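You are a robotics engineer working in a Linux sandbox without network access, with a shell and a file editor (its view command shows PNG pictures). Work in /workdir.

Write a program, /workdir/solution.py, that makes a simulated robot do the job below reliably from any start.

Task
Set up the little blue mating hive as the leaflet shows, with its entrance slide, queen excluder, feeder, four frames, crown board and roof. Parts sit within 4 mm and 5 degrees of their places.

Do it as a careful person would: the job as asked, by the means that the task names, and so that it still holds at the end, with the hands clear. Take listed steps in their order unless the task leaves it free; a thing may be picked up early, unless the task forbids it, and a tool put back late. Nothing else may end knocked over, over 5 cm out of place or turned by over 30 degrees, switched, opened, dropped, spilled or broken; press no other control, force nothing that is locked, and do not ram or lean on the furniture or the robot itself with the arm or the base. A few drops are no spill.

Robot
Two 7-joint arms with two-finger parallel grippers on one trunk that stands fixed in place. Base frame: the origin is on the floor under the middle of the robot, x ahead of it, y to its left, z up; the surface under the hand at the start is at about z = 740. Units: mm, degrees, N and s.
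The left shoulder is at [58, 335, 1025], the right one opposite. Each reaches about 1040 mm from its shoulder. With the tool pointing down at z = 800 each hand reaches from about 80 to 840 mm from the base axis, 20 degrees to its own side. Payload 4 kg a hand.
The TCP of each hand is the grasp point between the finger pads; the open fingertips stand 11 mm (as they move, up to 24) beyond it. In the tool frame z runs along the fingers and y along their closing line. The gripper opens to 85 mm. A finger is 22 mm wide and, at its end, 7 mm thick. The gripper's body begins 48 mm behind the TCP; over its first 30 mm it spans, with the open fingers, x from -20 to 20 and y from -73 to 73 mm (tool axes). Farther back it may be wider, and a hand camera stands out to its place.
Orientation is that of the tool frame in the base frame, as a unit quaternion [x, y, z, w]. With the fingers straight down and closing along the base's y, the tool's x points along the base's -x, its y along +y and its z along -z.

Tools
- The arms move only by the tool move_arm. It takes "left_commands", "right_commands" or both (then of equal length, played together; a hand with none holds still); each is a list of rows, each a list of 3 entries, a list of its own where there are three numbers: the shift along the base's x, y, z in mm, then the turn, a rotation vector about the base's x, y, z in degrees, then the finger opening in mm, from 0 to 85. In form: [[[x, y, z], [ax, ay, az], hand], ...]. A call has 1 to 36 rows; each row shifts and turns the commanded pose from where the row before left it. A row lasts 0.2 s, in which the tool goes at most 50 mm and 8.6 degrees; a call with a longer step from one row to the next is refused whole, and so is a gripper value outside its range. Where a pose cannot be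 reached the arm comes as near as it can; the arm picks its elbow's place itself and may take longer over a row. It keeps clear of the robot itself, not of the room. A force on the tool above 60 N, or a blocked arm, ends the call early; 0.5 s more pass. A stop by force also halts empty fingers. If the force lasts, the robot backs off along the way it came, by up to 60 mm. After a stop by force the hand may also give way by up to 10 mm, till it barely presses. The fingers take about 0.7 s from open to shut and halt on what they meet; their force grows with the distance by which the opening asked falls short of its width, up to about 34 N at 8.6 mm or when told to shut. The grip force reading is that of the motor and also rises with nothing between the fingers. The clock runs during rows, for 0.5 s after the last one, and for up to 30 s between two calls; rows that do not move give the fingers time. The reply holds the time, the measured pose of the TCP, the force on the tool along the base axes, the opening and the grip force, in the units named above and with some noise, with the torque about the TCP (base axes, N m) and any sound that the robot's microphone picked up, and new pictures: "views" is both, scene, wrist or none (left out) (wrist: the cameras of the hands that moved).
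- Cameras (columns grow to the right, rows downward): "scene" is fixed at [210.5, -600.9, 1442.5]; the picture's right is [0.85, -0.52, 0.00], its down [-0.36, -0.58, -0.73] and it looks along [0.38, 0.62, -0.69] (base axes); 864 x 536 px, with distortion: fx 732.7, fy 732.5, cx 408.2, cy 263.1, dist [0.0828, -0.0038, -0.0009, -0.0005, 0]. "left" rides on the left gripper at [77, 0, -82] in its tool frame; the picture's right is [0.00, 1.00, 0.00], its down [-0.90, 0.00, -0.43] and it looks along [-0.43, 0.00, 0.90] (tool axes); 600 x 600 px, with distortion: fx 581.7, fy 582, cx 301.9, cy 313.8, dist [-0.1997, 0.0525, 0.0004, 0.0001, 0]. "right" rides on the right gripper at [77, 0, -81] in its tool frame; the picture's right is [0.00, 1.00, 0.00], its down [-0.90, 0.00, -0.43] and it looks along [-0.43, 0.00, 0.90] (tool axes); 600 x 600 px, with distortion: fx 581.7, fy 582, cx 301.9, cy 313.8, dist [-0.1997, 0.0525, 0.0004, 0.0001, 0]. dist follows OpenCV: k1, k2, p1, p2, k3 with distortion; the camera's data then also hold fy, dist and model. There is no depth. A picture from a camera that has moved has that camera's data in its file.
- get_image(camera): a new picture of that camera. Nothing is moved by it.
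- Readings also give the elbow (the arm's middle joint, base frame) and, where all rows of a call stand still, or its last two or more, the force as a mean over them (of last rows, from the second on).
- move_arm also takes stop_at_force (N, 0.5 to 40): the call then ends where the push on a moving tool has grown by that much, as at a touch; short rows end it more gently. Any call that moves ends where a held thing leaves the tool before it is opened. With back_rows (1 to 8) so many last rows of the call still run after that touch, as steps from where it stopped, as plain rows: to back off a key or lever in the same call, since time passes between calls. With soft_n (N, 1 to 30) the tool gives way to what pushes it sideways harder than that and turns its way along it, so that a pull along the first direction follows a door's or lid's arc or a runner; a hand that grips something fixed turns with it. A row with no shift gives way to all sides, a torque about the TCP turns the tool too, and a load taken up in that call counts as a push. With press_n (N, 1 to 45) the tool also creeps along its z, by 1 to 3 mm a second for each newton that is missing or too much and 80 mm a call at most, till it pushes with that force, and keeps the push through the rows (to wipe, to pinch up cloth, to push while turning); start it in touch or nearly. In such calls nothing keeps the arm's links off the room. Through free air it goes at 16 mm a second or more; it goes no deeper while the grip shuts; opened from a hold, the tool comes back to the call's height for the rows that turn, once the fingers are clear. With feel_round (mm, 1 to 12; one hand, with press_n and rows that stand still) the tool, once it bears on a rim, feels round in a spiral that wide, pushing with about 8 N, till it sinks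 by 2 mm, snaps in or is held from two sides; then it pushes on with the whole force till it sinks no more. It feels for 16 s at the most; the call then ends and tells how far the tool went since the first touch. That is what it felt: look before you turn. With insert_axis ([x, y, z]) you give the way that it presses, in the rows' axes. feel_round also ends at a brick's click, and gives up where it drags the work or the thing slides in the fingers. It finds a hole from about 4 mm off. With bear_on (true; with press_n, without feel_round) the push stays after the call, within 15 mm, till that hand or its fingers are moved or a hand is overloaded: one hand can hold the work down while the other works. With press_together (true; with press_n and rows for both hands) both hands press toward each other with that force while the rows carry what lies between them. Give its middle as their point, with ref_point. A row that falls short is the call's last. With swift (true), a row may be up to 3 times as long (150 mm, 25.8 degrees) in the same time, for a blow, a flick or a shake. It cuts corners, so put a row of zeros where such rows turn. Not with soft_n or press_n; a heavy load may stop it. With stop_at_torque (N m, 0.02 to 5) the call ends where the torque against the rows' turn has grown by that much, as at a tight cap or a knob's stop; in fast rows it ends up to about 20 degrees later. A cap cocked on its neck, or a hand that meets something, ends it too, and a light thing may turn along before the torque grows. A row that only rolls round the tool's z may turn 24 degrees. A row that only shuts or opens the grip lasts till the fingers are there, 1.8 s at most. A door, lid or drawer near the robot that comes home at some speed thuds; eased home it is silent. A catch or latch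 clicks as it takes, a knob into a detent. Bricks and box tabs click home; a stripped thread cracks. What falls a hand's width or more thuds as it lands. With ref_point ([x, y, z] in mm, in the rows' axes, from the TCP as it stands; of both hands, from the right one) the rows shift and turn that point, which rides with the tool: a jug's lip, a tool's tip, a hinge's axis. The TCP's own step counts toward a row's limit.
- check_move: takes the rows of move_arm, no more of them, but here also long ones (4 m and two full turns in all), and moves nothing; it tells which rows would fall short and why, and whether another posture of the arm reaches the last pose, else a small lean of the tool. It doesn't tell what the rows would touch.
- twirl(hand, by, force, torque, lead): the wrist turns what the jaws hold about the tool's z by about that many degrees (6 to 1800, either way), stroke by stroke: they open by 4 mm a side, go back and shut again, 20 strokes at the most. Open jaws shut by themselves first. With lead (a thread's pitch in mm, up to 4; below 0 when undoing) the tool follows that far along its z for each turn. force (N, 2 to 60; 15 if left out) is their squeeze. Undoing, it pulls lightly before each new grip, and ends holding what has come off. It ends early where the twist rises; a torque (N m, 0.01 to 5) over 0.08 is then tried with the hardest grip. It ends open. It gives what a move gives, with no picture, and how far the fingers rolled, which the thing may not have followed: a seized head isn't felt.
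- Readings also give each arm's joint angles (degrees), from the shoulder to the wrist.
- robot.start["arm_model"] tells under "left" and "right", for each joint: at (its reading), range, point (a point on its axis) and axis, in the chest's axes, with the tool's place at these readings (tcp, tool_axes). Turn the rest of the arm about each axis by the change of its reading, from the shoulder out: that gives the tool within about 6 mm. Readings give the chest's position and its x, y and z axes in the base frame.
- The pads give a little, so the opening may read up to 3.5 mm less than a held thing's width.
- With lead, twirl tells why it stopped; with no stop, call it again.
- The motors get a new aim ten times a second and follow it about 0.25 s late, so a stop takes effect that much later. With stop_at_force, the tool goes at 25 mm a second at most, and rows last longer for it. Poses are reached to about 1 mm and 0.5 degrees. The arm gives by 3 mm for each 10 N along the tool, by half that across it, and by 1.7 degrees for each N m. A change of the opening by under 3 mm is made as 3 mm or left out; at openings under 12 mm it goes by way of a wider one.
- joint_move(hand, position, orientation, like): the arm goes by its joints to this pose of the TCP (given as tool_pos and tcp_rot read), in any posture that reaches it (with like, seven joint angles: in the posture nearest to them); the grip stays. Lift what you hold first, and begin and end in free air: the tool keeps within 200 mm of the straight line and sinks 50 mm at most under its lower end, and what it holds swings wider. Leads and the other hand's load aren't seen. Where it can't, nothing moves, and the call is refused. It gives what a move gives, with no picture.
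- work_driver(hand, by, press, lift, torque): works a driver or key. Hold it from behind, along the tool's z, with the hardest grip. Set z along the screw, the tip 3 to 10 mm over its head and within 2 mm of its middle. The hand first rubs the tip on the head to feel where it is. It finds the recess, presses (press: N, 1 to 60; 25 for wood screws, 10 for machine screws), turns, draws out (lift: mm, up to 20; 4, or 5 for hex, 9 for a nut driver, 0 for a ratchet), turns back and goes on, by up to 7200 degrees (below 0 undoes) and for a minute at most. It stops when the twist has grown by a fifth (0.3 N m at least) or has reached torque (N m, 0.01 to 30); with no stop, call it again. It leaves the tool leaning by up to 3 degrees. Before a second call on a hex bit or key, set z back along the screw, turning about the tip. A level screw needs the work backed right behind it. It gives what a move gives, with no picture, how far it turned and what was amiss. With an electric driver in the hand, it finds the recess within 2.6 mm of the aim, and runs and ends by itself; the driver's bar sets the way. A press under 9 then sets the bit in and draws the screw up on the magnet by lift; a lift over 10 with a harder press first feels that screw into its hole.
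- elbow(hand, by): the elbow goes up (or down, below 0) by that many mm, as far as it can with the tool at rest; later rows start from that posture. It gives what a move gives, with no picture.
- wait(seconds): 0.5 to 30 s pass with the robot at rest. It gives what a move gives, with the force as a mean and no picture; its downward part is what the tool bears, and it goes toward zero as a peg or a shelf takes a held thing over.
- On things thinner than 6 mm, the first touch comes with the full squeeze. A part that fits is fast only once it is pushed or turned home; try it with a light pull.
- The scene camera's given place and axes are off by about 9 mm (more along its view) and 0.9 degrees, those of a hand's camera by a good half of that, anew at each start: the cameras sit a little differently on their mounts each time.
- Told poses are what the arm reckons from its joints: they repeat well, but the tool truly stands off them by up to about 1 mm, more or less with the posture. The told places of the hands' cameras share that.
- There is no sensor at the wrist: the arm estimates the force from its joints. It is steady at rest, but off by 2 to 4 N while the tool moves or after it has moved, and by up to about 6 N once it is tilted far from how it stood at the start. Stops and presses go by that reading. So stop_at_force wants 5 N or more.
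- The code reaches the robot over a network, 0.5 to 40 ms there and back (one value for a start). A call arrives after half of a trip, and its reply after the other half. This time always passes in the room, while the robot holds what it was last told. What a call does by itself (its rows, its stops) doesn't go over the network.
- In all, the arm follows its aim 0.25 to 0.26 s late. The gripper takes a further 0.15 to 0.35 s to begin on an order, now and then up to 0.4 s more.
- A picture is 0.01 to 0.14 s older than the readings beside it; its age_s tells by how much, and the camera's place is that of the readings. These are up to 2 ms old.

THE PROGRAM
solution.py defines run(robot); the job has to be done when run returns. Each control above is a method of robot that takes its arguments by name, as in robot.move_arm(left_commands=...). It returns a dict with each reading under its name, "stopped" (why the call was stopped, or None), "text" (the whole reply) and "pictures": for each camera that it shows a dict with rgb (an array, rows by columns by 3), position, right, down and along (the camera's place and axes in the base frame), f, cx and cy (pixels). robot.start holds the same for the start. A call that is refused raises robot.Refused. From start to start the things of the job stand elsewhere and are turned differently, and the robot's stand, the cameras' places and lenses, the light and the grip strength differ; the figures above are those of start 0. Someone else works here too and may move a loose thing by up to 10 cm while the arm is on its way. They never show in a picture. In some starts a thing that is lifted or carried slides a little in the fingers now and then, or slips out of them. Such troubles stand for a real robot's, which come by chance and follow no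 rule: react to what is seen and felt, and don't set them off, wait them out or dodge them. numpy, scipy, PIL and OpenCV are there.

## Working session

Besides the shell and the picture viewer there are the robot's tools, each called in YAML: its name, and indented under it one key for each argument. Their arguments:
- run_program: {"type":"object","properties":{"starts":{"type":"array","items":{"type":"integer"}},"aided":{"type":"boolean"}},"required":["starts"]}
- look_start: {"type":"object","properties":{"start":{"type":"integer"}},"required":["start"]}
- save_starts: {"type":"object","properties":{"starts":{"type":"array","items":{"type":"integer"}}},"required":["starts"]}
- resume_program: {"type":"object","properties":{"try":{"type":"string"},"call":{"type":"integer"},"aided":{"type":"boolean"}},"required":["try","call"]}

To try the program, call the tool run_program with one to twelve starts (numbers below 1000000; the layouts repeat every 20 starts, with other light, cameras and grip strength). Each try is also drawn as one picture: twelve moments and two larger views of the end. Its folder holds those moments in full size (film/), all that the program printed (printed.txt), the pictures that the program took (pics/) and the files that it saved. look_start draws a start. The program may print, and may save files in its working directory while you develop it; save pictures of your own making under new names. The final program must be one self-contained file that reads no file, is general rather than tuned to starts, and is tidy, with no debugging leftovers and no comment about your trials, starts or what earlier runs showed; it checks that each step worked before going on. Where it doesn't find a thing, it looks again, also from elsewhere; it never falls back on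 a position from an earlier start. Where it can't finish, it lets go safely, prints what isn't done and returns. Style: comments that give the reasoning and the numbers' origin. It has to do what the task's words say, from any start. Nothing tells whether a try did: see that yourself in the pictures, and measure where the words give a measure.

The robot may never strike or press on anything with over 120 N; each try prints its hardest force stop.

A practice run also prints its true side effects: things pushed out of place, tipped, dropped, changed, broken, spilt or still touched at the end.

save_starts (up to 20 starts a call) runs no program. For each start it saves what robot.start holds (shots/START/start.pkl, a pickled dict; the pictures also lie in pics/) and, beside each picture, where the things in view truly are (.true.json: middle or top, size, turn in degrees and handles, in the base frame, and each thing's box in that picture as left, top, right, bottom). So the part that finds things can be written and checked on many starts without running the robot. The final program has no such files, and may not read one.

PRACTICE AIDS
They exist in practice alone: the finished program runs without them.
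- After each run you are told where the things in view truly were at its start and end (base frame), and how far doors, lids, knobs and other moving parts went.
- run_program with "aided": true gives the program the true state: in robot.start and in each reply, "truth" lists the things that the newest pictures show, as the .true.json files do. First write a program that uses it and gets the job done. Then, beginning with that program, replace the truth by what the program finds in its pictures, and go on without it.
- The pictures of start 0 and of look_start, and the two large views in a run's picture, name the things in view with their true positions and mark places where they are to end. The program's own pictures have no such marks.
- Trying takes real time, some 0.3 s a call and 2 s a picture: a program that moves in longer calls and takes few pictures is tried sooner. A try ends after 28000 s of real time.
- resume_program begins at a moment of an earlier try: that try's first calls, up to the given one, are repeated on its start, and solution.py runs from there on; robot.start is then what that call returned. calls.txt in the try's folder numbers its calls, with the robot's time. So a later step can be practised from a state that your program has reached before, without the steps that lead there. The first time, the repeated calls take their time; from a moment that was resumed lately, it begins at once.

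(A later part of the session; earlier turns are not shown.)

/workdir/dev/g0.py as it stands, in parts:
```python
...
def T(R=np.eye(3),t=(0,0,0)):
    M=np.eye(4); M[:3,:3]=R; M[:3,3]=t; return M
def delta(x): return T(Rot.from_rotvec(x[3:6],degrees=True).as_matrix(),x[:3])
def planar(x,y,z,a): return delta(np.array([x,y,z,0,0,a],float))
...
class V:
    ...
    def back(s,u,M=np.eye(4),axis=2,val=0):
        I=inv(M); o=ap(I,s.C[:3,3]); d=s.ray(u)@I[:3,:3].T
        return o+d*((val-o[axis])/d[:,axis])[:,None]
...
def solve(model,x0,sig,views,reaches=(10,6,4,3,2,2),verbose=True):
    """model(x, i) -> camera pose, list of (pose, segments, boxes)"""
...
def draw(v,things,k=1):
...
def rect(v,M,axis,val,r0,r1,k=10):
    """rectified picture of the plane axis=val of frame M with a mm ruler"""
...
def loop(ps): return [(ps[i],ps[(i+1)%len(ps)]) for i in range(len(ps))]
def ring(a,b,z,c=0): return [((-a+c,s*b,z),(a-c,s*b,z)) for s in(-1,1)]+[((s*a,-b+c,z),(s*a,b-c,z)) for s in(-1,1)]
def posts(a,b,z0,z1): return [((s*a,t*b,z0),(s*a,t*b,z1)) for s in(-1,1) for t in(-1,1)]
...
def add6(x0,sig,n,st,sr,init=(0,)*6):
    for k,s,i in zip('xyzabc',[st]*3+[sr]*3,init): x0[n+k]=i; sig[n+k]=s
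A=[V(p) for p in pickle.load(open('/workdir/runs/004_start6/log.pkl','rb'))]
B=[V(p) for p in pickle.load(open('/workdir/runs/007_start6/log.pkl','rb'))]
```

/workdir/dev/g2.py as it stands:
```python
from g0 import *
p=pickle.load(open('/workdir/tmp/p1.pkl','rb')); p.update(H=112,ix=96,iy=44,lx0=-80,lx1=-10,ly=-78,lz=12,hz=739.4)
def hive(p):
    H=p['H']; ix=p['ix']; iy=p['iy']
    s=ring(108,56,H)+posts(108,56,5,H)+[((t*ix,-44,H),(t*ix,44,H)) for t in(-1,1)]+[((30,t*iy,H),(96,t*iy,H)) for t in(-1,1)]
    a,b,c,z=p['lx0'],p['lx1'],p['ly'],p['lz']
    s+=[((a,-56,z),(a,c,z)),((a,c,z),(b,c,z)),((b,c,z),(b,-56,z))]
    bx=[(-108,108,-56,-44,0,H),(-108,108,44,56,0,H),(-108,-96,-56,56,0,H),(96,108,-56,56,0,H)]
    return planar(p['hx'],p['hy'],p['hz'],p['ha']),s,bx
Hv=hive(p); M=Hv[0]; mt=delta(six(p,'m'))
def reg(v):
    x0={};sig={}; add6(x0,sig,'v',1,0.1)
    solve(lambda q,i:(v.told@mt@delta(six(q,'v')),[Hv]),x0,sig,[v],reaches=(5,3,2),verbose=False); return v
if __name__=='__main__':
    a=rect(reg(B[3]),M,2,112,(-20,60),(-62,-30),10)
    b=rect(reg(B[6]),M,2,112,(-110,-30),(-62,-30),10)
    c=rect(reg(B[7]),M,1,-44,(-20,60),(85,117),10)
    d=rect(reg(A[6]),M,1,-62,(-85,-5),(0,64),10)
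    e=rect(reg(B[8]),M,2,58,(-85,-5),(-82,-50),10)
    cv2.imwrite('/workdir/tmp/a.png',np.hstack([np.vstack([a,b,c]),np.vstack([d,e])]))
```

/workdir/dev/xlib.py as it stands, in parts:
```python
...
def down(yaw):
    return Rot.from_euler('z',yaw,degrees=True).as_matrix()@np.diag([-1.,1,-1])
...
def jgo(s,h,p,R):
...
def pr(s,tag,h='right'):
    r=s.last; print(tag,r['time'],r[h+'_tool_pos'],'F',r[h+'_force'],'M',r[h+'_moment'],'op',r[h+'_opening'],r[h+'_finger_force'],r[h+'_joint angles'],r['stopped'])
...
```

View /workdir/tmp/a.png

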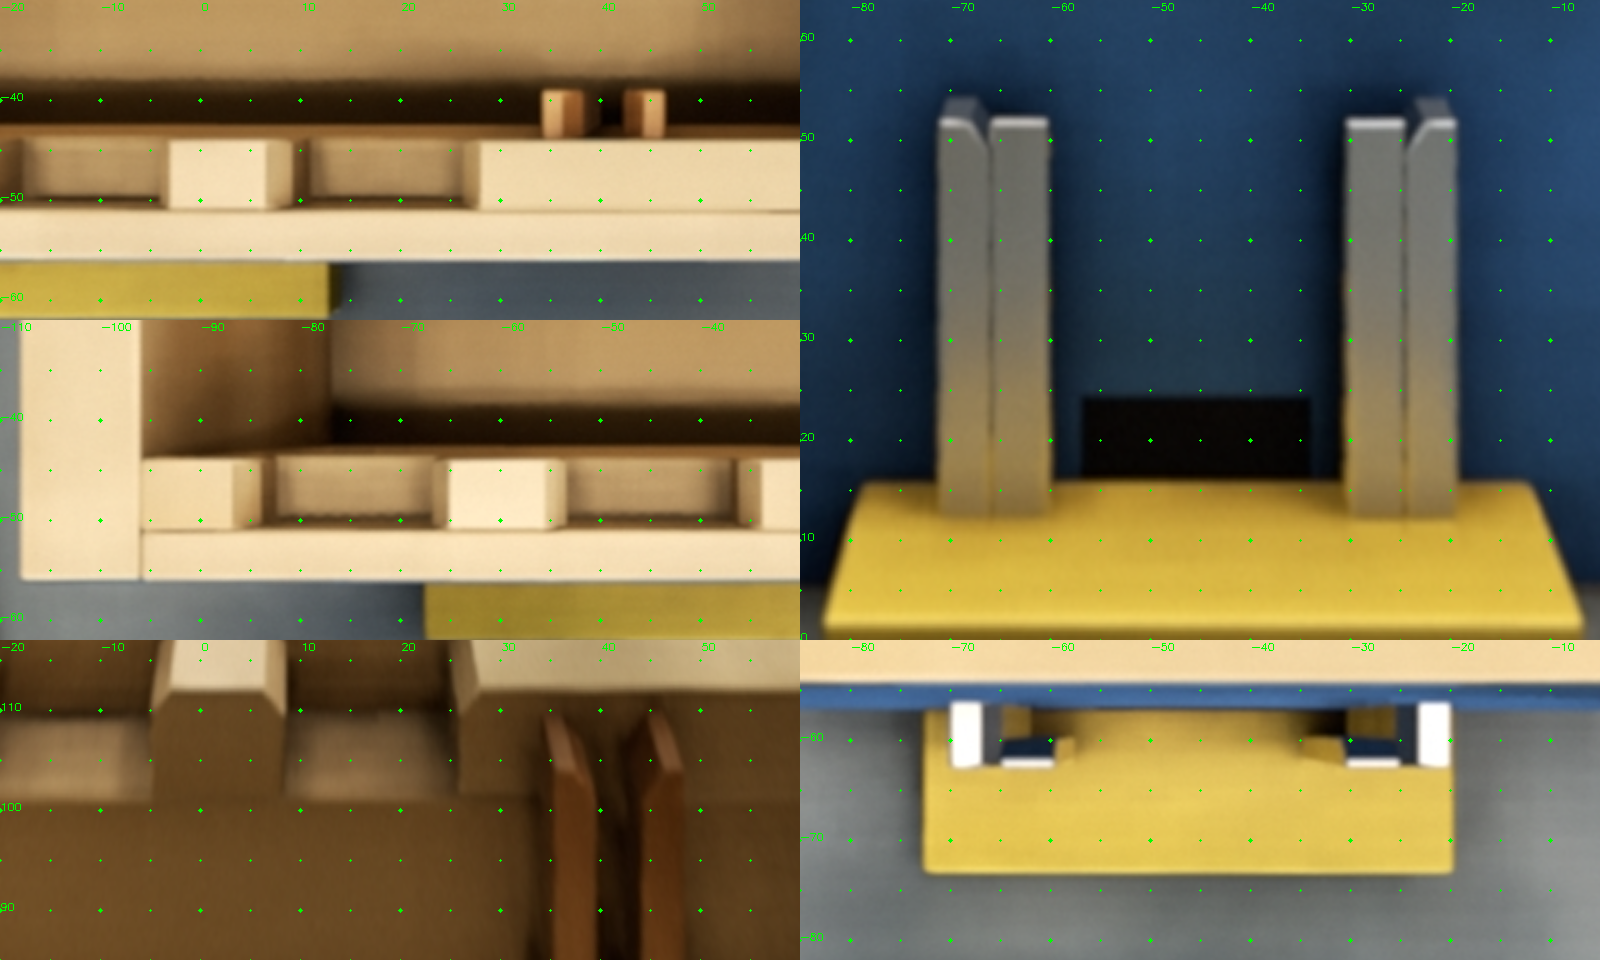

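```bash
cd /workdir/dev; cat > g3.py <<'E'
from g2 import *
def box(x0,x1,y0,y1,z0,z1):
    r=lambda z:loop([(x0,y0,z),(x1,y0,z),(x1,y1,z),(x0,y1,z)])
    return r(z0)+r(z1)+[((x,y,z0),(x,y,z1)) for x in(x0,x1) for y in(y0,y1)]
def run(fn,x0,sig,views,mt,reaches=(14,10,6,4,3,2),show=None,out='a',pv=True):
    x0=dict(x0);sig=dict(sig)
    p=solve(lambda p,i:(views[i].told@mt,fn(p)),x0,sig,views,reaches=reaches[:4],verbose=False)
    for i in range(len(views)):
        for k in 'xyz': p[f'_{i}{k}']=0; sig[f'_{i}{k}']=0.05
    p=solve(lambda p,i:(T(t=[p[f'_{i}{k}'] for k in 'xyz'])@views[i].told@mt,fn(p)),p,sig,views,reaches=(4,3,2,2))
    return p,[draw(v,fn(p)) for v in views]
Z=739.4+8
def slide(p):
    M=planar(p['x'],p['y'],p['z'],p['a'])@delta([0,0,0,p['t'],p['r'],0])
    th=p['th']; w=p['w']/2; tw=p['tw']/2
    # x across, z up, front face toward -y
    pl=[(-w+3,0),(w-3,0),(w,3),(w,p['h']),(-w,p['h']),(-w,3)]
    s=loop([(a,0,b) for a,b in pl])+loop([(a,-th,b) for a,b in pl])+box(-tw,tw,-p['td'],-th,p['t0'],p['t1'])
    st=(planar(p['sx'],p['sy'],Z,-90),box(-p['sl'],p['sl'],p['si'],p['so'],0,p['sh'])+box(-p['sl'],p['sl'],-p['so'],-p['si'],0,p['sh']),[(-p['sl'],p['sl'],-p['so'],p['so'],0,p['sh'])])
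    return [(M,s,[(-w,w,-th,0,0,p['h']),(-tw,tw,-p['td'],-th,p['t0'],p['t1'])]),st]
if __name__=='__main__':
    v=A[12]; v.C=v.told@mt; print(v.back([(84,160),(245,152)],val=776),v.back([(285,430),(394,392)],val=750),v.back([(212,246),(335,201)],val=774))
    x0=dict(x=502,y=-329,z=750,a=-70,t=70,r=0,th=2.5,w=40,h=70,tw=14,td=22,t0=52,t1=68,sx=425,sy=-385,sl=25,si=2,so=7,sh=28)
    b=v.back([(285,430),(394,392)],val=750).mean(0); x0['x'],x0['y']=b[:2]
    b=v.back([(84,164),(245,158)],val=775).mean(0); x0['sx'],x0['sy']=b[:2]
    p,ims=run(slide,x0,dict(th=.3,w=.1,h=.1),[A[12],A[13],A[15],B[11],A[20]],mt)
    ims=[cv2.resize(i[100:450,100:450],None,fx=1.7,fy=1.7) for i in ims[:3]]
    cv2.imwrite('/workdir/tmp/a.png',np.hstack(ims))
    def frame(p):
        s=ring(8,50,p['h'],1)+ring(8,50,p['hb'],1)+posts(p['sw'],p['sl'],3,p['hb']-2)
        bx=[(-8,8,-50,50,p['hb'],p['h']),(-p['sw'],p['sw'],-p['sl'],p['sl'],0,p['hb'])]
        o=[(planar(p[f'x{i}'],p[f'y{i}'],Z,-90)@delta([0,0,0,0,p[f't{i}'],0]),s,bx) for i in range(4)]
        o+=[(planar(p['ex'],p['ey'],Z,-90)@delta([0,0,0,0,p['et'],0]),box(-1.5,1.5,-43,43,0,p['eh']),[(-1.5,1.5,-43,43,0,p['eh'])])]
        return o
    x0=dict(h=89,hb=79,sw=5,sl=40,ex=560,ey=-420,et=1,eh=97)
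    for i in range(4): x0.update({f'x{i}':560,f'y{i}':-210-50*i,f't{i}':0})
    p,ims=run(frame,x0,dict(t0=.1,t1=.1,t2=.1,t3=.1),[A[13],A[15],A[17],A[18],A[19],A[20],A[21]],mt)
    ims2=ims[3:6]
    def feeder(p):
        a,b,h=p['a']/2,p['b']/2,p['h']; w=p['w']
        s=ring(a,b,h,5)+ring(a-w,b-w,h,5)+ring(p['a0']/2,p['b0']/2,0,5)+[((-a+4,t*p['cb'],p['ch']),(a-4,t*p['cb'],p['ch'])) for t in(-1,1)]
        return [(planar(p['x'],p['y'],Z,p['yaw']),s,[(-a+1,a-1,-b+1,b-1,0,h-5)])]
    p,ims=run(feeder,dict(x=454,y=-209,yaw=-90,a=47,b=85,h=96,w=2.5,a0=46,b0=84,cb=5,ch=95),{},[A[0],A[9],A[16],A[17],A[18],A[21],B[16],B[17]],mt)
    cv2.imwrite('/workdir/tmp/b.png',np.vstack([np.hstack(ims2),np.hstack([ims[1],ims[3],ims[6]])]))
E
python3 g3.py
```

```text
[[ 419.5  -409.28  776.  ]
 [ 418.16 -359.35  776.  ]] [[ 506.39 -347.81  750.  ]
 [ 493.17 -310.61  750.  ]] [[ 446.23 -369.16  774.  ]
 [ 432.6  -332.38  774.  ]]
n 1108 med 0.39 x=501.31 y=-328.69 z=748.31 a=-69.65 t=70.81 r=-0.84 th=0.05 w=40.39 h=70.17 tw=14.30 td=19.03 t0=55.40 t1=70.43 sx=419.93 sy=-384.64 sl=24.64 si=1.78 so=7.83 sh=27.57
n 3110 med 0.43 h=88.77 hb=79.77 sw=5.88 sl=37.72 ex=559.91 ey=-419.89 et=1.35 eh=96.91 x0=559.85 y0=-209.91 t0=0.24 x1=559.81 y1=-259.88 t1=0.22 x2=559.85 y2=-309.75 t2=0.24 x3=559.83 y3=-359.69 t3=0.22
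n 1145 med 0.62 x=454.32 y=-209.16 yaw=-89.49 a=46.44 b=84.15 h=96.13 w=2.47 a0=44.54(±3.0) b0=79.24(±3.0) cb=4.91 ch=95.20
```

View /workdir/tmp/a.png

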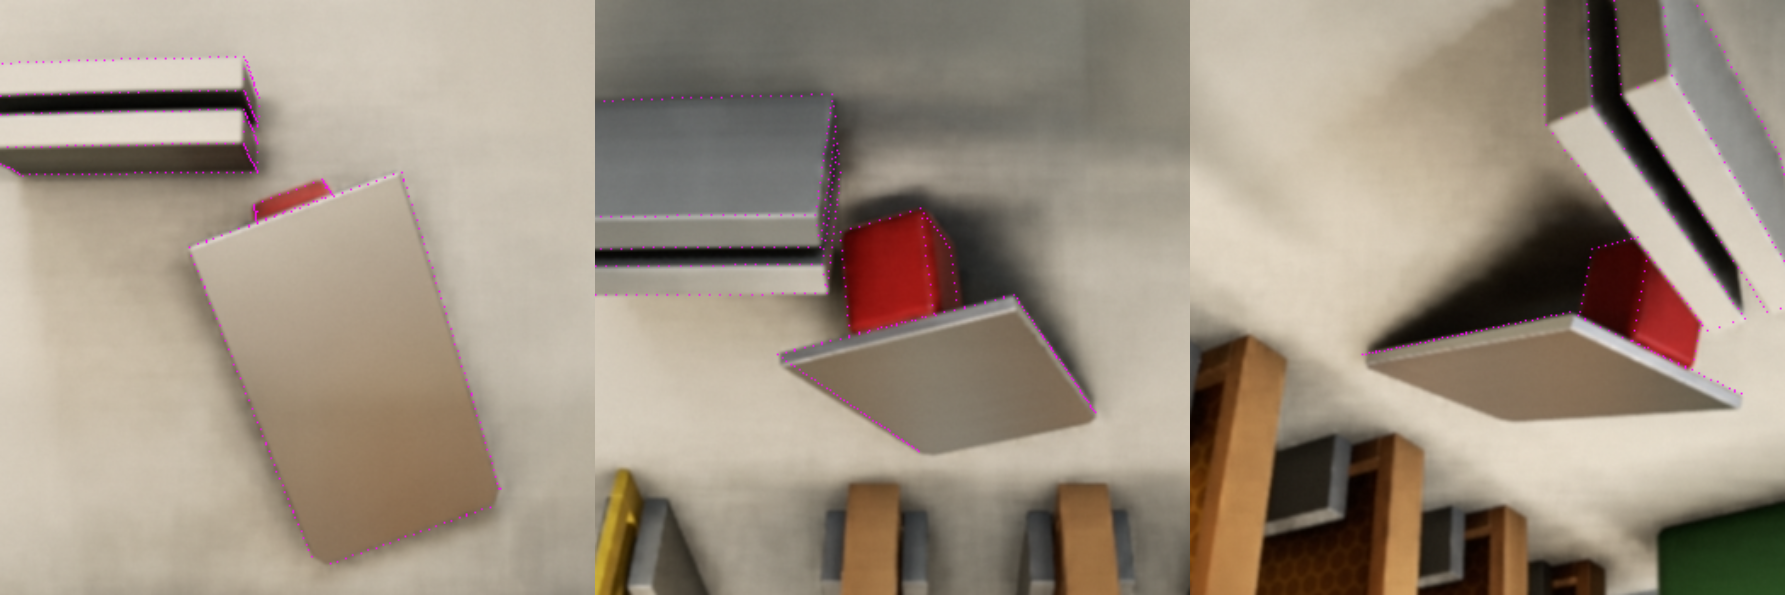

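View /workdir/tmp/b.png

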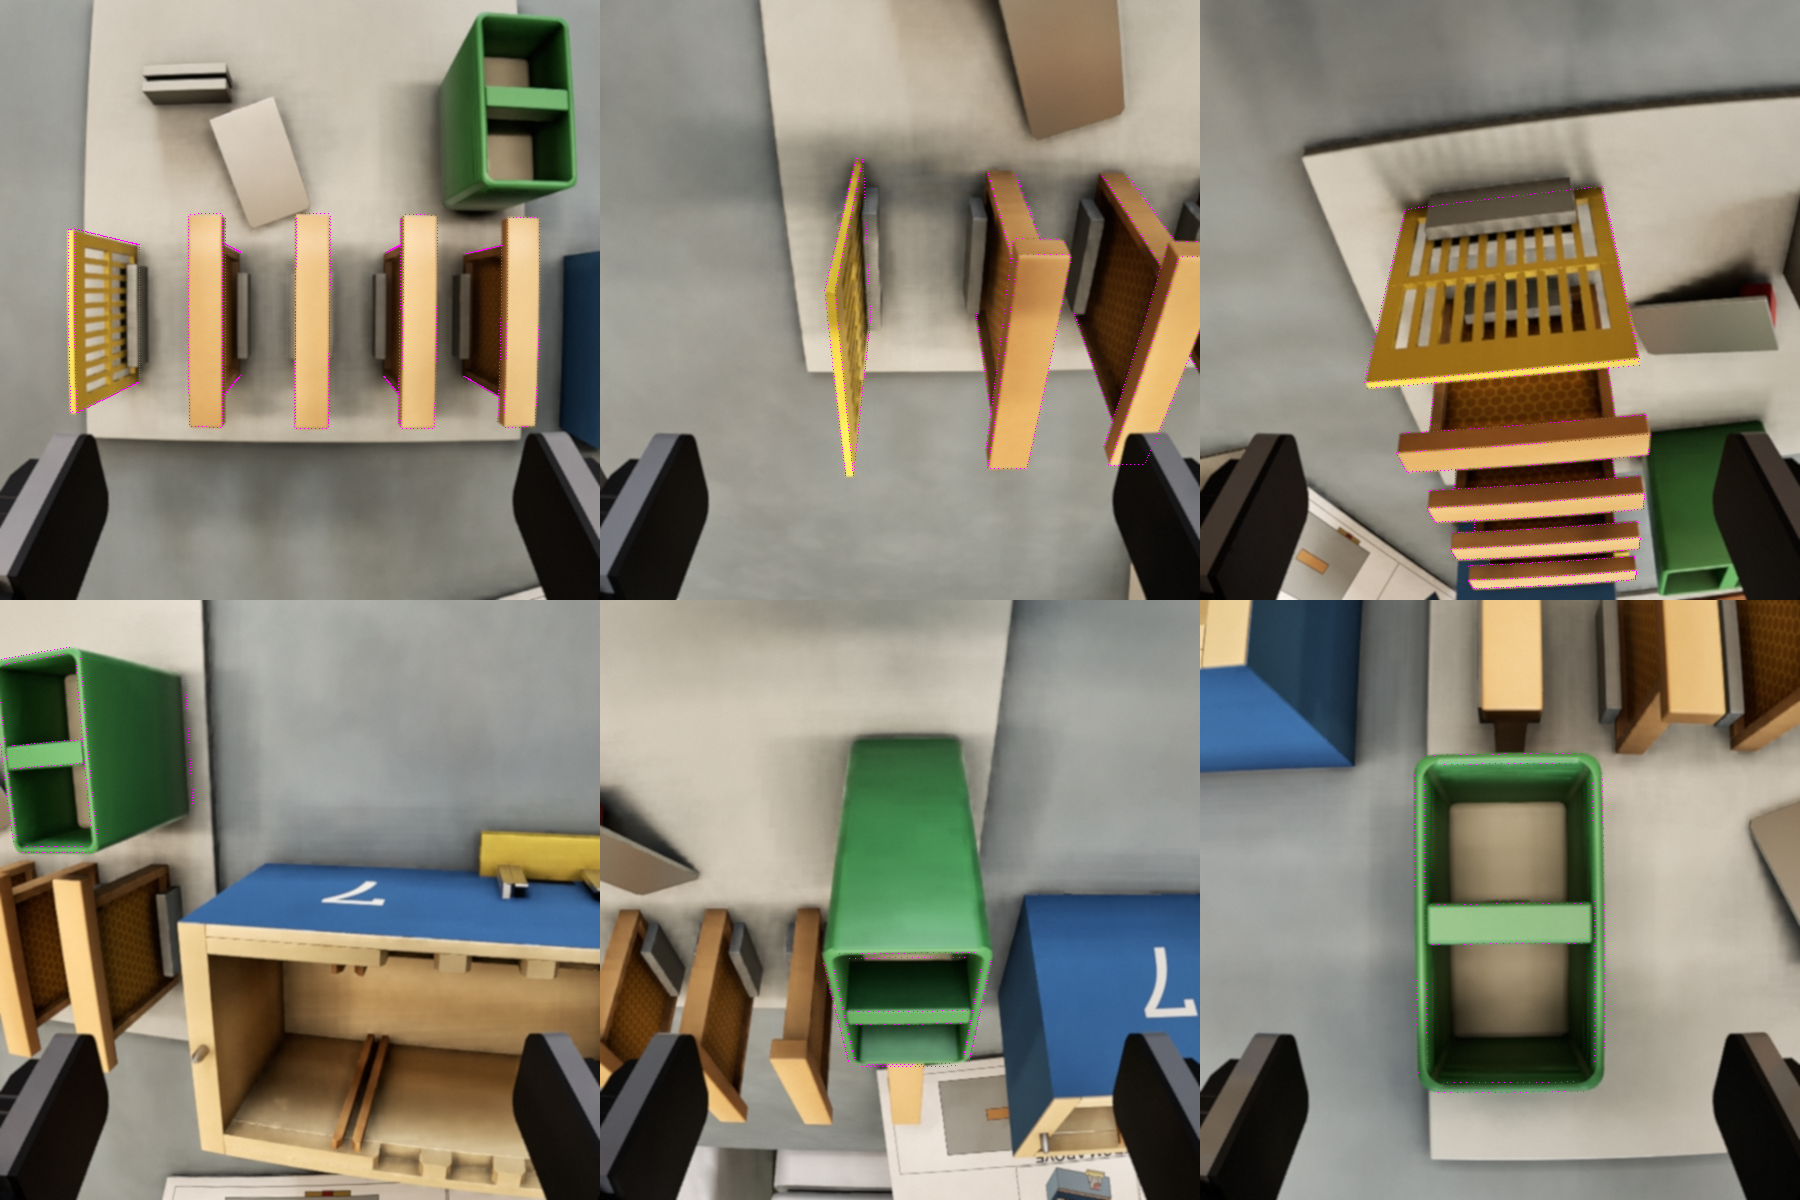

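```bash
cd /workdir/dev; cat > g4.py <<'E'
from g3 import *
def circ(r,z,cx=0,n=12): return loop([(cx+r*np.cos(a),r*np.sin(a),z) for a in np.arange(n)*2*np.pi/n])
views=B[21:24]
x0=dict(hx=577,hy=-35,hz=739.4,ha=-91); sig=dict(hz=.01); add6(x0,sig,'m',5,1)
pp=pickle.load(open('/workdir/tmp/p1.pkl','rb')); pp.update(H=112,ix=96,iy=44,lx0=-80,lx1=-10,ly=-78,lz=12)
q=solve(lambda p,i:(views[i].told@delta(six(p,'m')),[hive({**pp,**p})]),x0,sig,views,reaches=(20,14,10,6,4,3,2))
ml=delta(six(q,'m'))
def lids(p):
    c=ring(108,56,p['ct'])+ring(108,56,0)+circ(p['kr'],p['kh'])+circ(p['hr'],p['ct'],p['hx'],6)+circ(p['hr'],p['ct'],-p['hx'],6)
    r=ring(122,70,p['rt'])+ring(p['sa'],p['sb'],0)+posts(p['sa'],p['sb'],1,p['rt']-4)+ring(p['ha'],p['hb'],66,2)
    return [(planar(p['cx'],p['cy'],Z,p['ca']),c,[(-108,108,-56,56,0,p['ct'])]),
     (planar(p['rx'],p['ry'],Z,p['ra']),r,[(-122,122,-70,70,p['rt']-2,p['rt']),(-p['sa'],p['sa'],-p['sb'],p['sb'],0,p['rt'])])]
x0=dict(ct=5,kr=10,kh=23,hr=3.5,hx=102,rt=46,sa=118,sb=66,ha=35,hb=8,cx=398,cy=254,ca=-84,rx=555,ry=269,ra=-84)
p,ims=run(lids,x0,{},A[22:27]+B[24:26],ml)
cv2.imwrite('/workdir/tmp/a.png',np.vstack([np.hstack(ims[:3]),np.hstack(ims[3:6])]))
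# fingers, in the tool frame
o=[]
for v in (B[16],B[17],B[18],B[20]):
    v.C=inv(v.tool)@v.told@mt
    o.append(rect(v,np.eye(4),0,11,(0,60),(-30,30),7))
print(B[20].C)
cv2.imwrite('/workdir/tmp/b.png',np.hstack(o))
E
python3 g4.py
```

```text
n 1073 med 0.23 hx=577.34 hy=-35.20 hz=739.40 ha=-89.87 mx=-5.52(±0.3) my=3.80 mz=-2.25 ma=0.69 mb=0.58 mc=-0.67
n 3414 med 0.45 ct=5.96 kr=11.08 kh=22.01 hr=3.83 hx=101.04 rt=45.49 sa=118.47 sb=65.89 ha=39.40 hb=9.56 cx=398.65 cy=254.36 ca=-83.76 rx=555.16 ry=269.39 ra=-83.66
[[ -0.    -0.9   -0.44  78.03]
 [  1.     0.    -0.01   0.14]
 [  0.01  -0.44   0.9  -76.87]
 [  0.     0.     0.     1.  ]]
```

View /workdir/tmp/a.png

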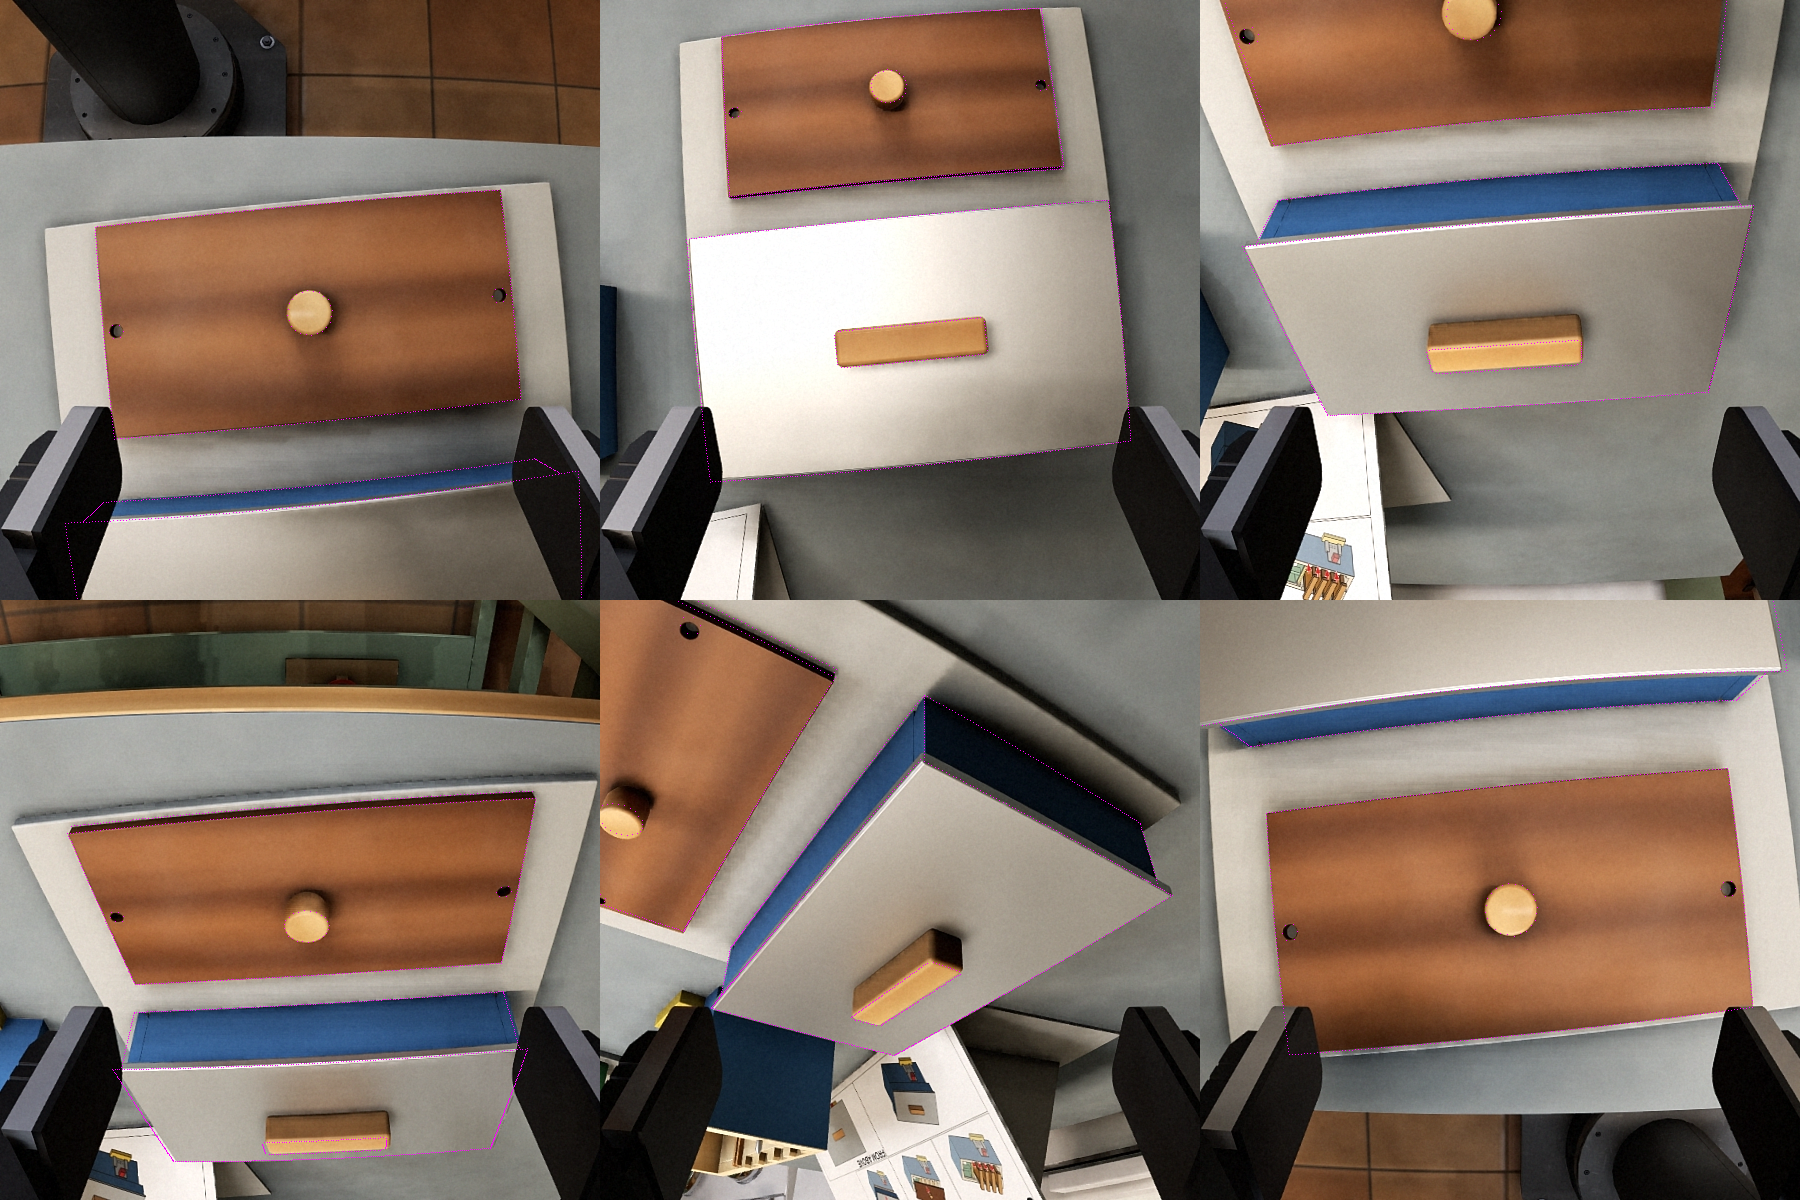

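View /workdir/tmp/b.png

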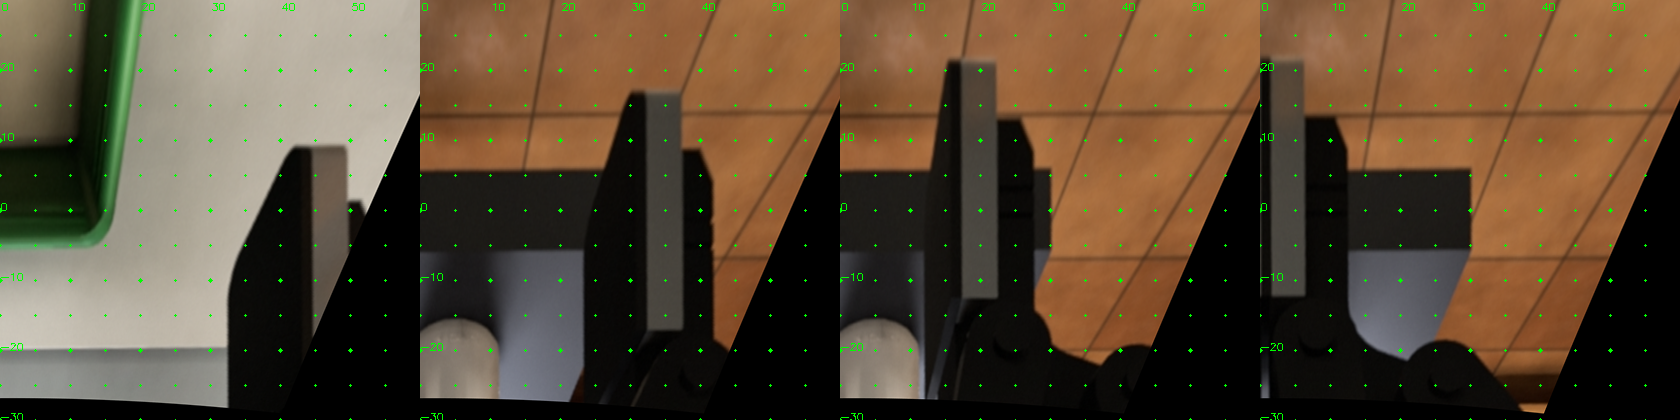

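```bash
mkdir -p /workdir/src; cd /workdir/src; cat > a_base.py <<'E'
"""Set up the blue mating hive: slide, excluder, feeder, four frames, crown board, roof.

Units are mm, degrees and N. A pose is a 4 x 4 matrix, in the base frame unless said otherwise.
"""
import itertools

import cv2
import numpy as np
from numpy.linalg import inv, norm
from scipy.spatial.transform import Rotation

TABLE = 740.0           # height of the table top, from the robot's data sheet
BOARD = TABLE + 8.0     # the two boards that carry the parts are 8 mm thick
X, Y, Z = np.eye(3)


class Trouble(Exception):
    """A step did not work; the caller may look again and retry."""


# ---------------------------------------------------------------- geometry

def unit(v):
    return np.asarray(v, float) / norm(v)


def make_pose(rotation=np.eye(3), place=(0, 0, 0)):
    pose = np.eye(4)
    pose[:3, :3], pose[:3, 3] = rotation, place
    return pose


def shift(*step):
    return make_pose(place=np.ravel(step))


def turn(axis, angle):
    return make_pose(Rotation.from_rotvec(unit(axis) * angle, degrees=True).as_matrix())


def flat(x, y, z, yaw):
    return shift(x, y, z) @ turn(Z, yaw)


def nudge(six):
    """The pose change given by a shift and a rotation vector."""
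    return make_pose(cv2.Rodrigues(np.radians(np.asarray(six[3:], float)))[0], six[:3])


def rotation_vector(pose):
    return Rotation.from_matrix(pose[:3, :3]).as_rotvec(degrees=True)


def apply(pose, points):
    return np.asarray(points, float) @ pose[:3, :3].T + pose[:3, 3]


def gap(a, b):
    """Distance and angle between two poses."""
    return norm(a[:3, 3] - b[:3, 3]), norm(rotation_vector(inv(a) @ b))


def between(a, b, part):
    """The pose that lies this part of the way from a to b."""
    step = nudge(np.r_[0, 0, 0, part * rotation_vector(inv(a) @ b)])
    return make_pose((a @ step)[:3, :3], a[:3, 3] + part * (b[:3, 3] - a[:3, 3]))


def yaw_of(pose):
    return np.degrees(np.arctan2(pose[1, 0], pose[0, 0]))


def lean_of(pose):
    return np.degrees(np.arccos(np.clip(pose[2, 2], -1, 1)))


def wrap(angle):
    return (angle + 180) % 360 - 180


def tool_pose(place, along, camera_side):
    """The tool at a place, with its fingers pointing along and its camera toward camera_side."""
    z = unit(along)
    y = unit(np.cross(z, camera_side))
    return make_pose(np.column_stack([np.cross(y, z), y, z]), place)


def box_distance(points, boxes):
    """Signed distance of each point from the nearest box; boxes is (n, 3 axes, low and high)."""
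    d = np.maximum(boxes[:, :, 0] - points[..., None, :], points[..., None, :] - boxes[:, :, 1])
    return (norm(np.maximum(d, 0), axis=-1) + np.minimum(d.max(-1), 0)).min(-1)


def hidden(eye, points, boxes, skin=0.4):
    """Which points are hidden from the eye. The boxes shrink by skin, so their own edges show."""
    ray = points - eye
    ray = 1 / np.where(np.abs(ray) < 1e-6, 1e-6, ray)
    blocked = np.zeros(ray.shape[:-1], bool)
    for box in boxes:
        a, b = (box[:, 0] + skin - eye) * ray, (box[:, 1] - skin - eye) * ray
        enter, leave = np.minimum(a, b).max(-1), np.maximum(a, b).min(-1)
        blocked |= (enter < leave) & (enter < 1) & (leave > 0)
    return blocked
E
cat > b_shapes.py <<'E'


# ---------------------------------------------------------------- the things

class Shape:
    """A rigid thing: boxes (x0, x1, y0, y1, z0, z1, colour) and the edges that show well.

    The origin is under the middle of the thing as it stands in the hive. All sizes were
    measured by fitting these models to calibrated pictures from the hand cameras.
    """

    def __init__(self, name, boxes, edges=(), spacing=8.0):
        self.name = name
        self.boxes = np.array([box[:6] for box in boxes], float).reshape(-1, 3, 2)
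        self.corners = np.array([c for box in self.boxes for c in itertools.product(*box)])
        self.middle = (self.corners.min(0) + self.corners.max(0)) / 2
        points, ways = [], []
        for a, b in np.array(edges, float):
            count = max(2, int(norm(b - a) / 3))
            points += list(np.linspace(a, b, count + 2)[1:-1])
            ways += [unit(b - a)] * count
        self.edge_points, self.edge_ways = np.array(points), np.array(ways)
        skin, colours = [], []
        for box, (*_, colour) in zip(self.boxes, boxes):
            cells = [np.linspace(lo, hi, 2 * int(np.ceil((hi - lo) / spacing)) + 1)[1::2]
                     for lo, hi in box]
            for axis, side in itertools.product(range(3), range(2)):
                face = list(itertools.product(*cells[:axis], [box[axis, side]], *cells[axis + 1:]))
                outside = np.array(face) + np.eye(3)[axis] * (side - 0.5)
                face = np.array(face)[box_distance(outside, self.boxes) > 0]
                skin += list(face)
                colours += [colour] * len(face)
        self.skin, self.colours = np.array(skin), np.array(colours)


def ring(a, b, z, corner=0.0):
    """The sides of the level rectangle +-a by +-b, without its rounded corners."""
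    return ([((corner - a, s * b, z), (a - corner, s * b, z)) for s in (-1, 1)]
            + [((s * a, corner - b, z), (s * a, b - corner, z)) for s in (-1, 1)])


def posts(a, b, low, high):
    return [((s * a, t * b, low), (s * a, t * b, high)) for s in (-1, 1) for t in (-1, 1)]


def chain(*points):
    return list(zip(points, points[1:]))


def circle(x, radius, z, sides):
    angles = np.linspace(0, 2 * np.pi, sides + 1)
    return chain(*[(x + radius * np.cos(a), radius * np.sin(a), z) for a in angles])


def moved(edges, step):
    return list(np.array(edges, float) + step)


# Hive: x runs toward the feeder's end, the entrance is in the wall at -y.
RIM = 112.0
NOTCHES = (17.0, -14.0, -45.0, -76.0)
HIVE = Shape('hive', [
    (-108, 108, -56, -55, 0, RIM - 1, 'blue'), (-108, 108, 55, 56, 0, RIM - 1, 'blue'),
    (-108, -107, -56, 56, 0, RIM - 1, 'blue'), (107, 108, -56, 56, 0, RIM - 1, 'blue'),
    (-108, 108, -55.9, -44, 0, RIM, 'wood'), (-108, 108, 44, 55.9, 0, RIM, 'wood'),
    (-107.9, -96, -55, 55, 0, RIM, 'wood'), (96, 107.9, -55, 55, 0, RIM, 'wood'),
    (-96, 96, -44, 44, 0, 12, 'wood'), (-80, -10, -78, -56, 0, 12, 'yellow'),
    (-70, -60, -62, -56, 12, 52, ''), (-30, -20, -62, -56, 12, 52, '')],
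    ring(108, 56, RIM) + posts(108, 56, 10, RIM)
    + [((x, -44, RIM), (x, 44, RIM)) for x in (-96, 96)]
    + [((48, y, RIM), (96, y, RIM)) for y in (-44, 44)]
    + [((x, y, 20), (x, y, 105)) for x in (34.3, 46.3) for y in (-39, 39)]
    + chain((-80, -56, 12), (-80, -78, 12), (-10, -78, 12), (-10, -56, 12)), spacing=16)

# Slide: a 2.5 mm plate with clipped lower corners; the red tab points to -y.
SLIDE = Shape('entrance slide', [
    (-20, 20, -1.25, 1.25, 0, 70, 'grey'), (-7, 7, -20.75, -1.25, 55, 70, 'red')],
    [edge for y in (-1.25, 1.25) for edge in
     chain((-20, y, 3), (-20, y, 70), (20, y, 70), (20, y, 3)) + [((-17, y, 0), (17, y, 0))]]
    + moved(ring(7, 9.75, 55, 1) + ring(7, 9.75, 70, 1), (0, -11, 0))
    + [((x, -20.75, 56), (x, -20.75, 69)) for x in (-7, 7)], spacing=6)

EXCLUDER = Shape('queen excluder', [(-1.5, 1.5, -43, 43, 0, 97, 'yellow')],
                 ring(1.5, 43, 97) + ring(1.5, 43, 0) + posts(1.5, 43, 0, 97))

# Feeder: a slightly tapered tub with a 10 mm bar across its mouth.
FEEDER = Shape('feeder', [
    (-23, -21, -39, 39, 0, 96, 'green'), (21, 23, -39, 39, 0, 96, 'green'),
    (-20, 20, -42, -40, 0, 96, 'green'), (-20, 20, 40, 42, 0, 96, 'green'),
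    (-21, 21, -5, 5, 82, 95.5, 'green'), (-21, 21, -40, 40, 0, 40, '')],
    ring(23.3, 42.2, 96, 5) + ring(20.8, 39.7, 96, 5) + ring(22.6, 41.6, 1, 5)
    + [((-19, y, 95.5), (19, y, 95.5)) for y in (-5, 5)])

FRAME = Shape('frame', [
    (-8, 8, -50, 50, 80, 89, 'wood'), (-6, 6, -38, -31, 0, 80, 'wood'),
    (-6, 6, 31, 38, 0, 80, 'wood'), (-6, 6, -31, 31, 0, 6, 'wood'),
    (-1, 1, -31, 31, 6, 80, 'wood')],
    ring(8, 50, 89, 1) + ring(8, 50, 80, 1) + posts(6, 38, 2, 78) + ring(6, 38, 0, 1))

CROWN = Shape('crown board', [
    (-108, 108, -56, 56, 0, 6, 'wood'), (-10, 10, -10, 10, 6, 23, 'wood')],
    ring(108, 56, 6) + ring(108, 56, 0) + circle(0, 11, 22, 12)
    + circle(-101, 3.8, 6, 6) + circle(101, 3.8, 6, 6), spacing=16)

ROOF = Shape('roof', [
    (-122, 122, -70, 70, 43, 46, 'grey'), (-118, 118, -66, 66, 0, 43, 'blue'),
    (-40, 40, -10, 10, 46, 66, 'wood')],
    ring(122, 70, 45.5) + ring(118, 66, 0) + posts(118, 66, 1, 42) + ring(39.5, 9.6, 66, 2),
    spacing=16)

# The boards lie with their x along the row of frames. The fittings board carries the slide's
# stand and the racks of the frames and the excluder.
PARTS_BOARD = Shape('parts board', [(-140, 140, -145, 145, 0, 8, 'grey')],
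                    ring(140, 145, 8), spacing=40)
RACKS = (-105.0, -55.0, -5.0, 45.0)
FITTINGS_BOARD = Shape('fittings board', [
    (-140, 140, -145, 145, 0, 8, 'grey'), (45, 95, -83, -67, 8, 36, 'grey'),
    (96, 114, 38, 92, 8, 30, '')] + [(x - 12, x + 12, 38, 92, 8, 26, '') for x in RACKS],
    ring(140, 145, 8) + moved(ring(24.7, 7.8, 36), (70, -75, 0)), spacing=40)


def fingertip(opening):
    """How far the fingertips stand beyond the TCP; they swing forward as they shut."""
    return float(np.interp(opening, (0, 15, 30, 45, 60, 72, 85),
                           (23.5, 23.8, 23.2, 21.5, 18.7, 15.5, 11)))


def gripper_boxes(opening):
    """The hand in its tool frame: pads, finger links, body, camera and wrist."""
    half, tip = opening / 2, fingertip(opening)
    boxes = [(-20, 20, -45, 45, -80, -48), (-40, 40, -45, 45, -150, -80),
             (40, 100, -25, 25, -125, -68), (-48, 100, -48, 48, -230, -150),
             (-48, 48, -48, 48, -350, -230)]
    for x, y0, y1, z0, z1 in ((11, half, half + 7, tip - 38, tip),
                              (11, half + 7, half + 12, tip - 36, tip - 8),
                              (14, half + 1, half + 18, tip - 48, tip - 35),
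                              (20, half * 0.6, half * 0.7 + 43, -80, tip - 43)):
        boxes += [(-x, x, y0, y1, z0, z1), (-x, x, -y1, -y0, z0, z1)]
    return np.array(boxes, float).reshape(-1, 3, 2)
E
cat > ../dev/build.sh <<'E'
#!/bin/bash
# build.sh [dev main file]: with a file, appends the logging harness and that file
cd /workdir
cat src/[a-z]_*.py > solution.py
if [ -n "$1" ]; then cat dev/harness.py >> solution.py; [ "$1" != "-" ] && cat "$1" >> solution.py; cat dev/harness_end.py >> solution.py; fi
python3 -m py_compile solution.py && wc -l solution.py
E
chmod +x ../dev/build.sh
cat > /workdir/solution.py <<'E'
import sys; sys.path.insert(0,'/workdir/dev')
from xlib import *
def run(robot):
    x=X(robot); pr=x.pr; h='right'
    x.jgo(h,[500,-300,1000],down(180)); pr('jm')
    def mv(d,n=1,w=(0,0,0),**k):
        x.last=robot.move_arm(right_commands=[[list(d),list(w),85]]*n,**k); pr(str(d))
    mv([0,0,0]); mv([40,0,0],2); mv([0,0,0]); x.last=robot.wait(seconds=1); pr('wait')
    for i in range(5): mv([-0.3,0,0])
    for i in range(4): mv([0,0.3,0.3])
    for i in range(6): mv([0,40*(-1)**i,-10*(-1)**i],3)
    mv([0,0,0],10,(0,0,8)); mv([0,0,0],20,(0,0,-8)); mv([0,0,0],10,(0,0,8))
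    mv([0,0,-3],10,stop_at_force=5); mv([0,0,-1],10,stop_at_force=3); mv([0,0,-1],10,stop_at_force=2)
    print(x.last['text'])
    r=robot.get_image(camera='right'); print(r.keys(), r['text'], r['pictures']['right']['position'])
    r=robot.move_arm(right_commands=[[[0,0,10],[0,0,0],85]],views='wrist'); print(r['pictures'].keys(), r['right_tool_pos'],r['pictures']['right']['position'])
    r=robot.get_image(camera='right'); print(r['pictures']['right']['position'])
E
```

```text
(no output)
```

run_program:
  starts: [6]

```text
start 6: the program ran to its end; ended at 44 s after 29 calls; force stops 0; side effects: none; picture: runs/008_start6/film.png
truly, at the start (base frame, mm): mating hive middle [567.0, -38.0, 801.0], turned -90.0 degrees; entrance slide middle [467.0, -341.0, 752.0], turned -70.0 degrees; queen excluder middle [560.0, -421.0, 796.0], turned -90.0 degrees; fondant feeder middle [454.0, -209.0, 796.0], turned -90.0 degrees; foundation frame middle [560.0, -210.0, 792.0], turned -90.0 degrees; foundation frame middle [560.0, -260.0, 792.0], turned -90.0 degrees; foundation frame middle [560.0, -310.0, 792.0], turned -90.0 degrees; foundation frame middle [560.0, -360.0, 792.0], turned -90.0 degrees; crown board middle [398.0, 254.0, 759.0], turned -84.0 degrees; hive roof middle [555.0, 269.0, 781.0], turned -84.0 degrees; mating hive leaflet middle [808.0, -8.0, 873.0], turned -76.0 degrees; mating hive fittings board middle [495.0, -315.0, 758.0], turned -90.0 degrees; mating hive parts board middle [483.0, 262.0, 744.0], turned -84.0 degrees
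truly, at the end (base frame, mm): mating hive middle [567.0, -38.0, 801.0], turned -90.0 degrees; entrance slide middle [467.0, -341.0, 752.0], turned -70.0 degrees; queen excluder middle [560.0, -421.0, 796.0], turned -90.0 degrees; fondant feeder middle [454.0, -209.0, 796.0], turned -90.0 degrees; foundation frame middle [560.0, -210.0, 792.0], turned -90.0 degrees; foundation frame middle [560.0, -260.0, 792.0], turned -90.0 degrees; foundation frame middle [560.0, -310.0, 792.0], turned -90.0 degrees; foundation frame middle [560.0, -360.0, 792.0], turned -90.0 degrees; crown board middle [398.0, 254.0, 759.0], turned -84.0 degrees; hive roof middle [555.0, 269.0, 781.0], turned -84.0 degrees; mating hive fittings board middle [495.0, -315.0, 758.0], turned -90.0 degrees; mating hive leaflet middle [808.0, -8.0, 873.0], turned -76.0 degrees; mating hive parts board middle [483.0, 262.0, 744.0], turned -84.0 degrees
0, -10] 26.0 [578.4, -177.9, 971.5] F [1.1, 0.5, -0.6] M [0.03, -0.2, 0.07] op 85.2 0.1 [16.3, 34.7, 0.0, 72.0, 0.1, 73.4, -16.4] None
[0, -40, 10] 27.1 [577.7, -299.0, 1001.8] F [-0.5, -1.5, -0.5] M [0.2, -0.24, 0.0] op 85.2 0.0 [3.6, 30.5, 0.8, 73.5, -0.6, 76.0, -2.9] None
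[0, 0, 0] 29.6 [578.9, -298.9, 1000.8] F [0.3, 0.7, -0.3] M [-0.26, -0.12, 0.05] op 85.2 0.0 [-6.6, 32.1, -17.6, 72.7, 9.6, 76.7, 69.4] None
[0, 0, 0] 34.1 [578.1, -298.6, 1000.8] F [1.3, -0.5, 0.2] M [0.11, 0.09, 0.0] op 85.2 0.1 [14.4, 30.8, 19.2, 74.3, -10.1, 76.2, -75.6] None
[0, 0, 0] 36.7 [579.1, -298.4, 1001.2] F [-0.1, 0.9, -1.4] M [-0.13, -0.1, 0.05] op 85.2 0.2 [3.9, 30.7, 0.7, 73.2, -0.2, 76.1, -3.2] None
[0, 0, -3] 39.2 [578.5, -298.2, 971.2] F [2.1, -0.5, -1.1] M [0.19, 0.18, 0.16] op 85.2 0.1 [3.9, 31.9, 0.7, 77.0, -0.2, 71.2, -3.4] None
[0, 0, -1] 41.5 [578.8, -298.8, 963.9] F [-1.1, 0.3, -0.5] M [0.04, -0.29, 0.16] op 85.2 0.1 [3.8, 32.2, 0.7, 77.8, -0.2, 70.0, -3.3] stopped in row 9 (right hand): the force on the tool changed by as much as was asked; the commanded pose now lies on the row's line, as far along as the tool got
[0, 0, -1] 43.2 [578.6, -298.9, 960.1] F [0.7, -0.1, -0.6] M [-0.01, -0.02, -0.02] op 85.2 0.0 [3.8, 32.3, 0.7, 78.2, -0.2, 69.4, -3.3] stopped in row 6 (right hand): the force on the tool changed by as much as was asked; the commanded pose now lies on the row's line, as far along as the tool got
time: 43.2
left_tool_pos: [540.2, 59.2, 1077.4]
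left_tcp_rot: [0.0, 1.0, 0.0, 0.0]
left_force: [0.7, -0.3, 0.3]
left_moment: [0.0, -0.04, 0.08]
left_opening: 85.2
left_finger_force: 0.1
left_joint angles: [20.1, 35.9, -20.9, 52.4, 12.1, 93.4, 143.5]
left_elbow: [291.9, 251.0, 1366.9]
right_tool_pos: [578.6, -298.9, 960.1]
right_tcp_rot: [1.0, -0.002, 0.0, 0.002]
right_force: [0.7, -0.1, -0.6]
right_moment: [-0.01, -0.02, -0.02]
right_opening: 85.2
right_finger_force: 0.0
right_joint angles: [3.8, 32.3, 0.7, 78.2, -0.2, 69.4, -3.3]
right_elbow: [285.1, -320.0, 1379.9]
right joints allow a turn about the tool's z of: [210.0, -220.0]
chest position: [0.0, -0.0, 1024.7]
chest axes: [[1.0, 0.0, 0.0], [0.0, 1.0, 0.0], [0.0, 0.0, 1.0]]
stopped in row 6 (right hand): the force on the tool changed by as much as was asked; the commanded pose now lies on the row's line, as far along as the tool got
dict_keys(['stopped', 'text', 'taken', 'pictures']) taken [ 655.7 -299.2 1042.1]
dict_keys(['right']) [578.2, -298.9, 969.8] [ 655.4 -299.1 1051.6]
[ 655.4 -299.1 1051.6]
```

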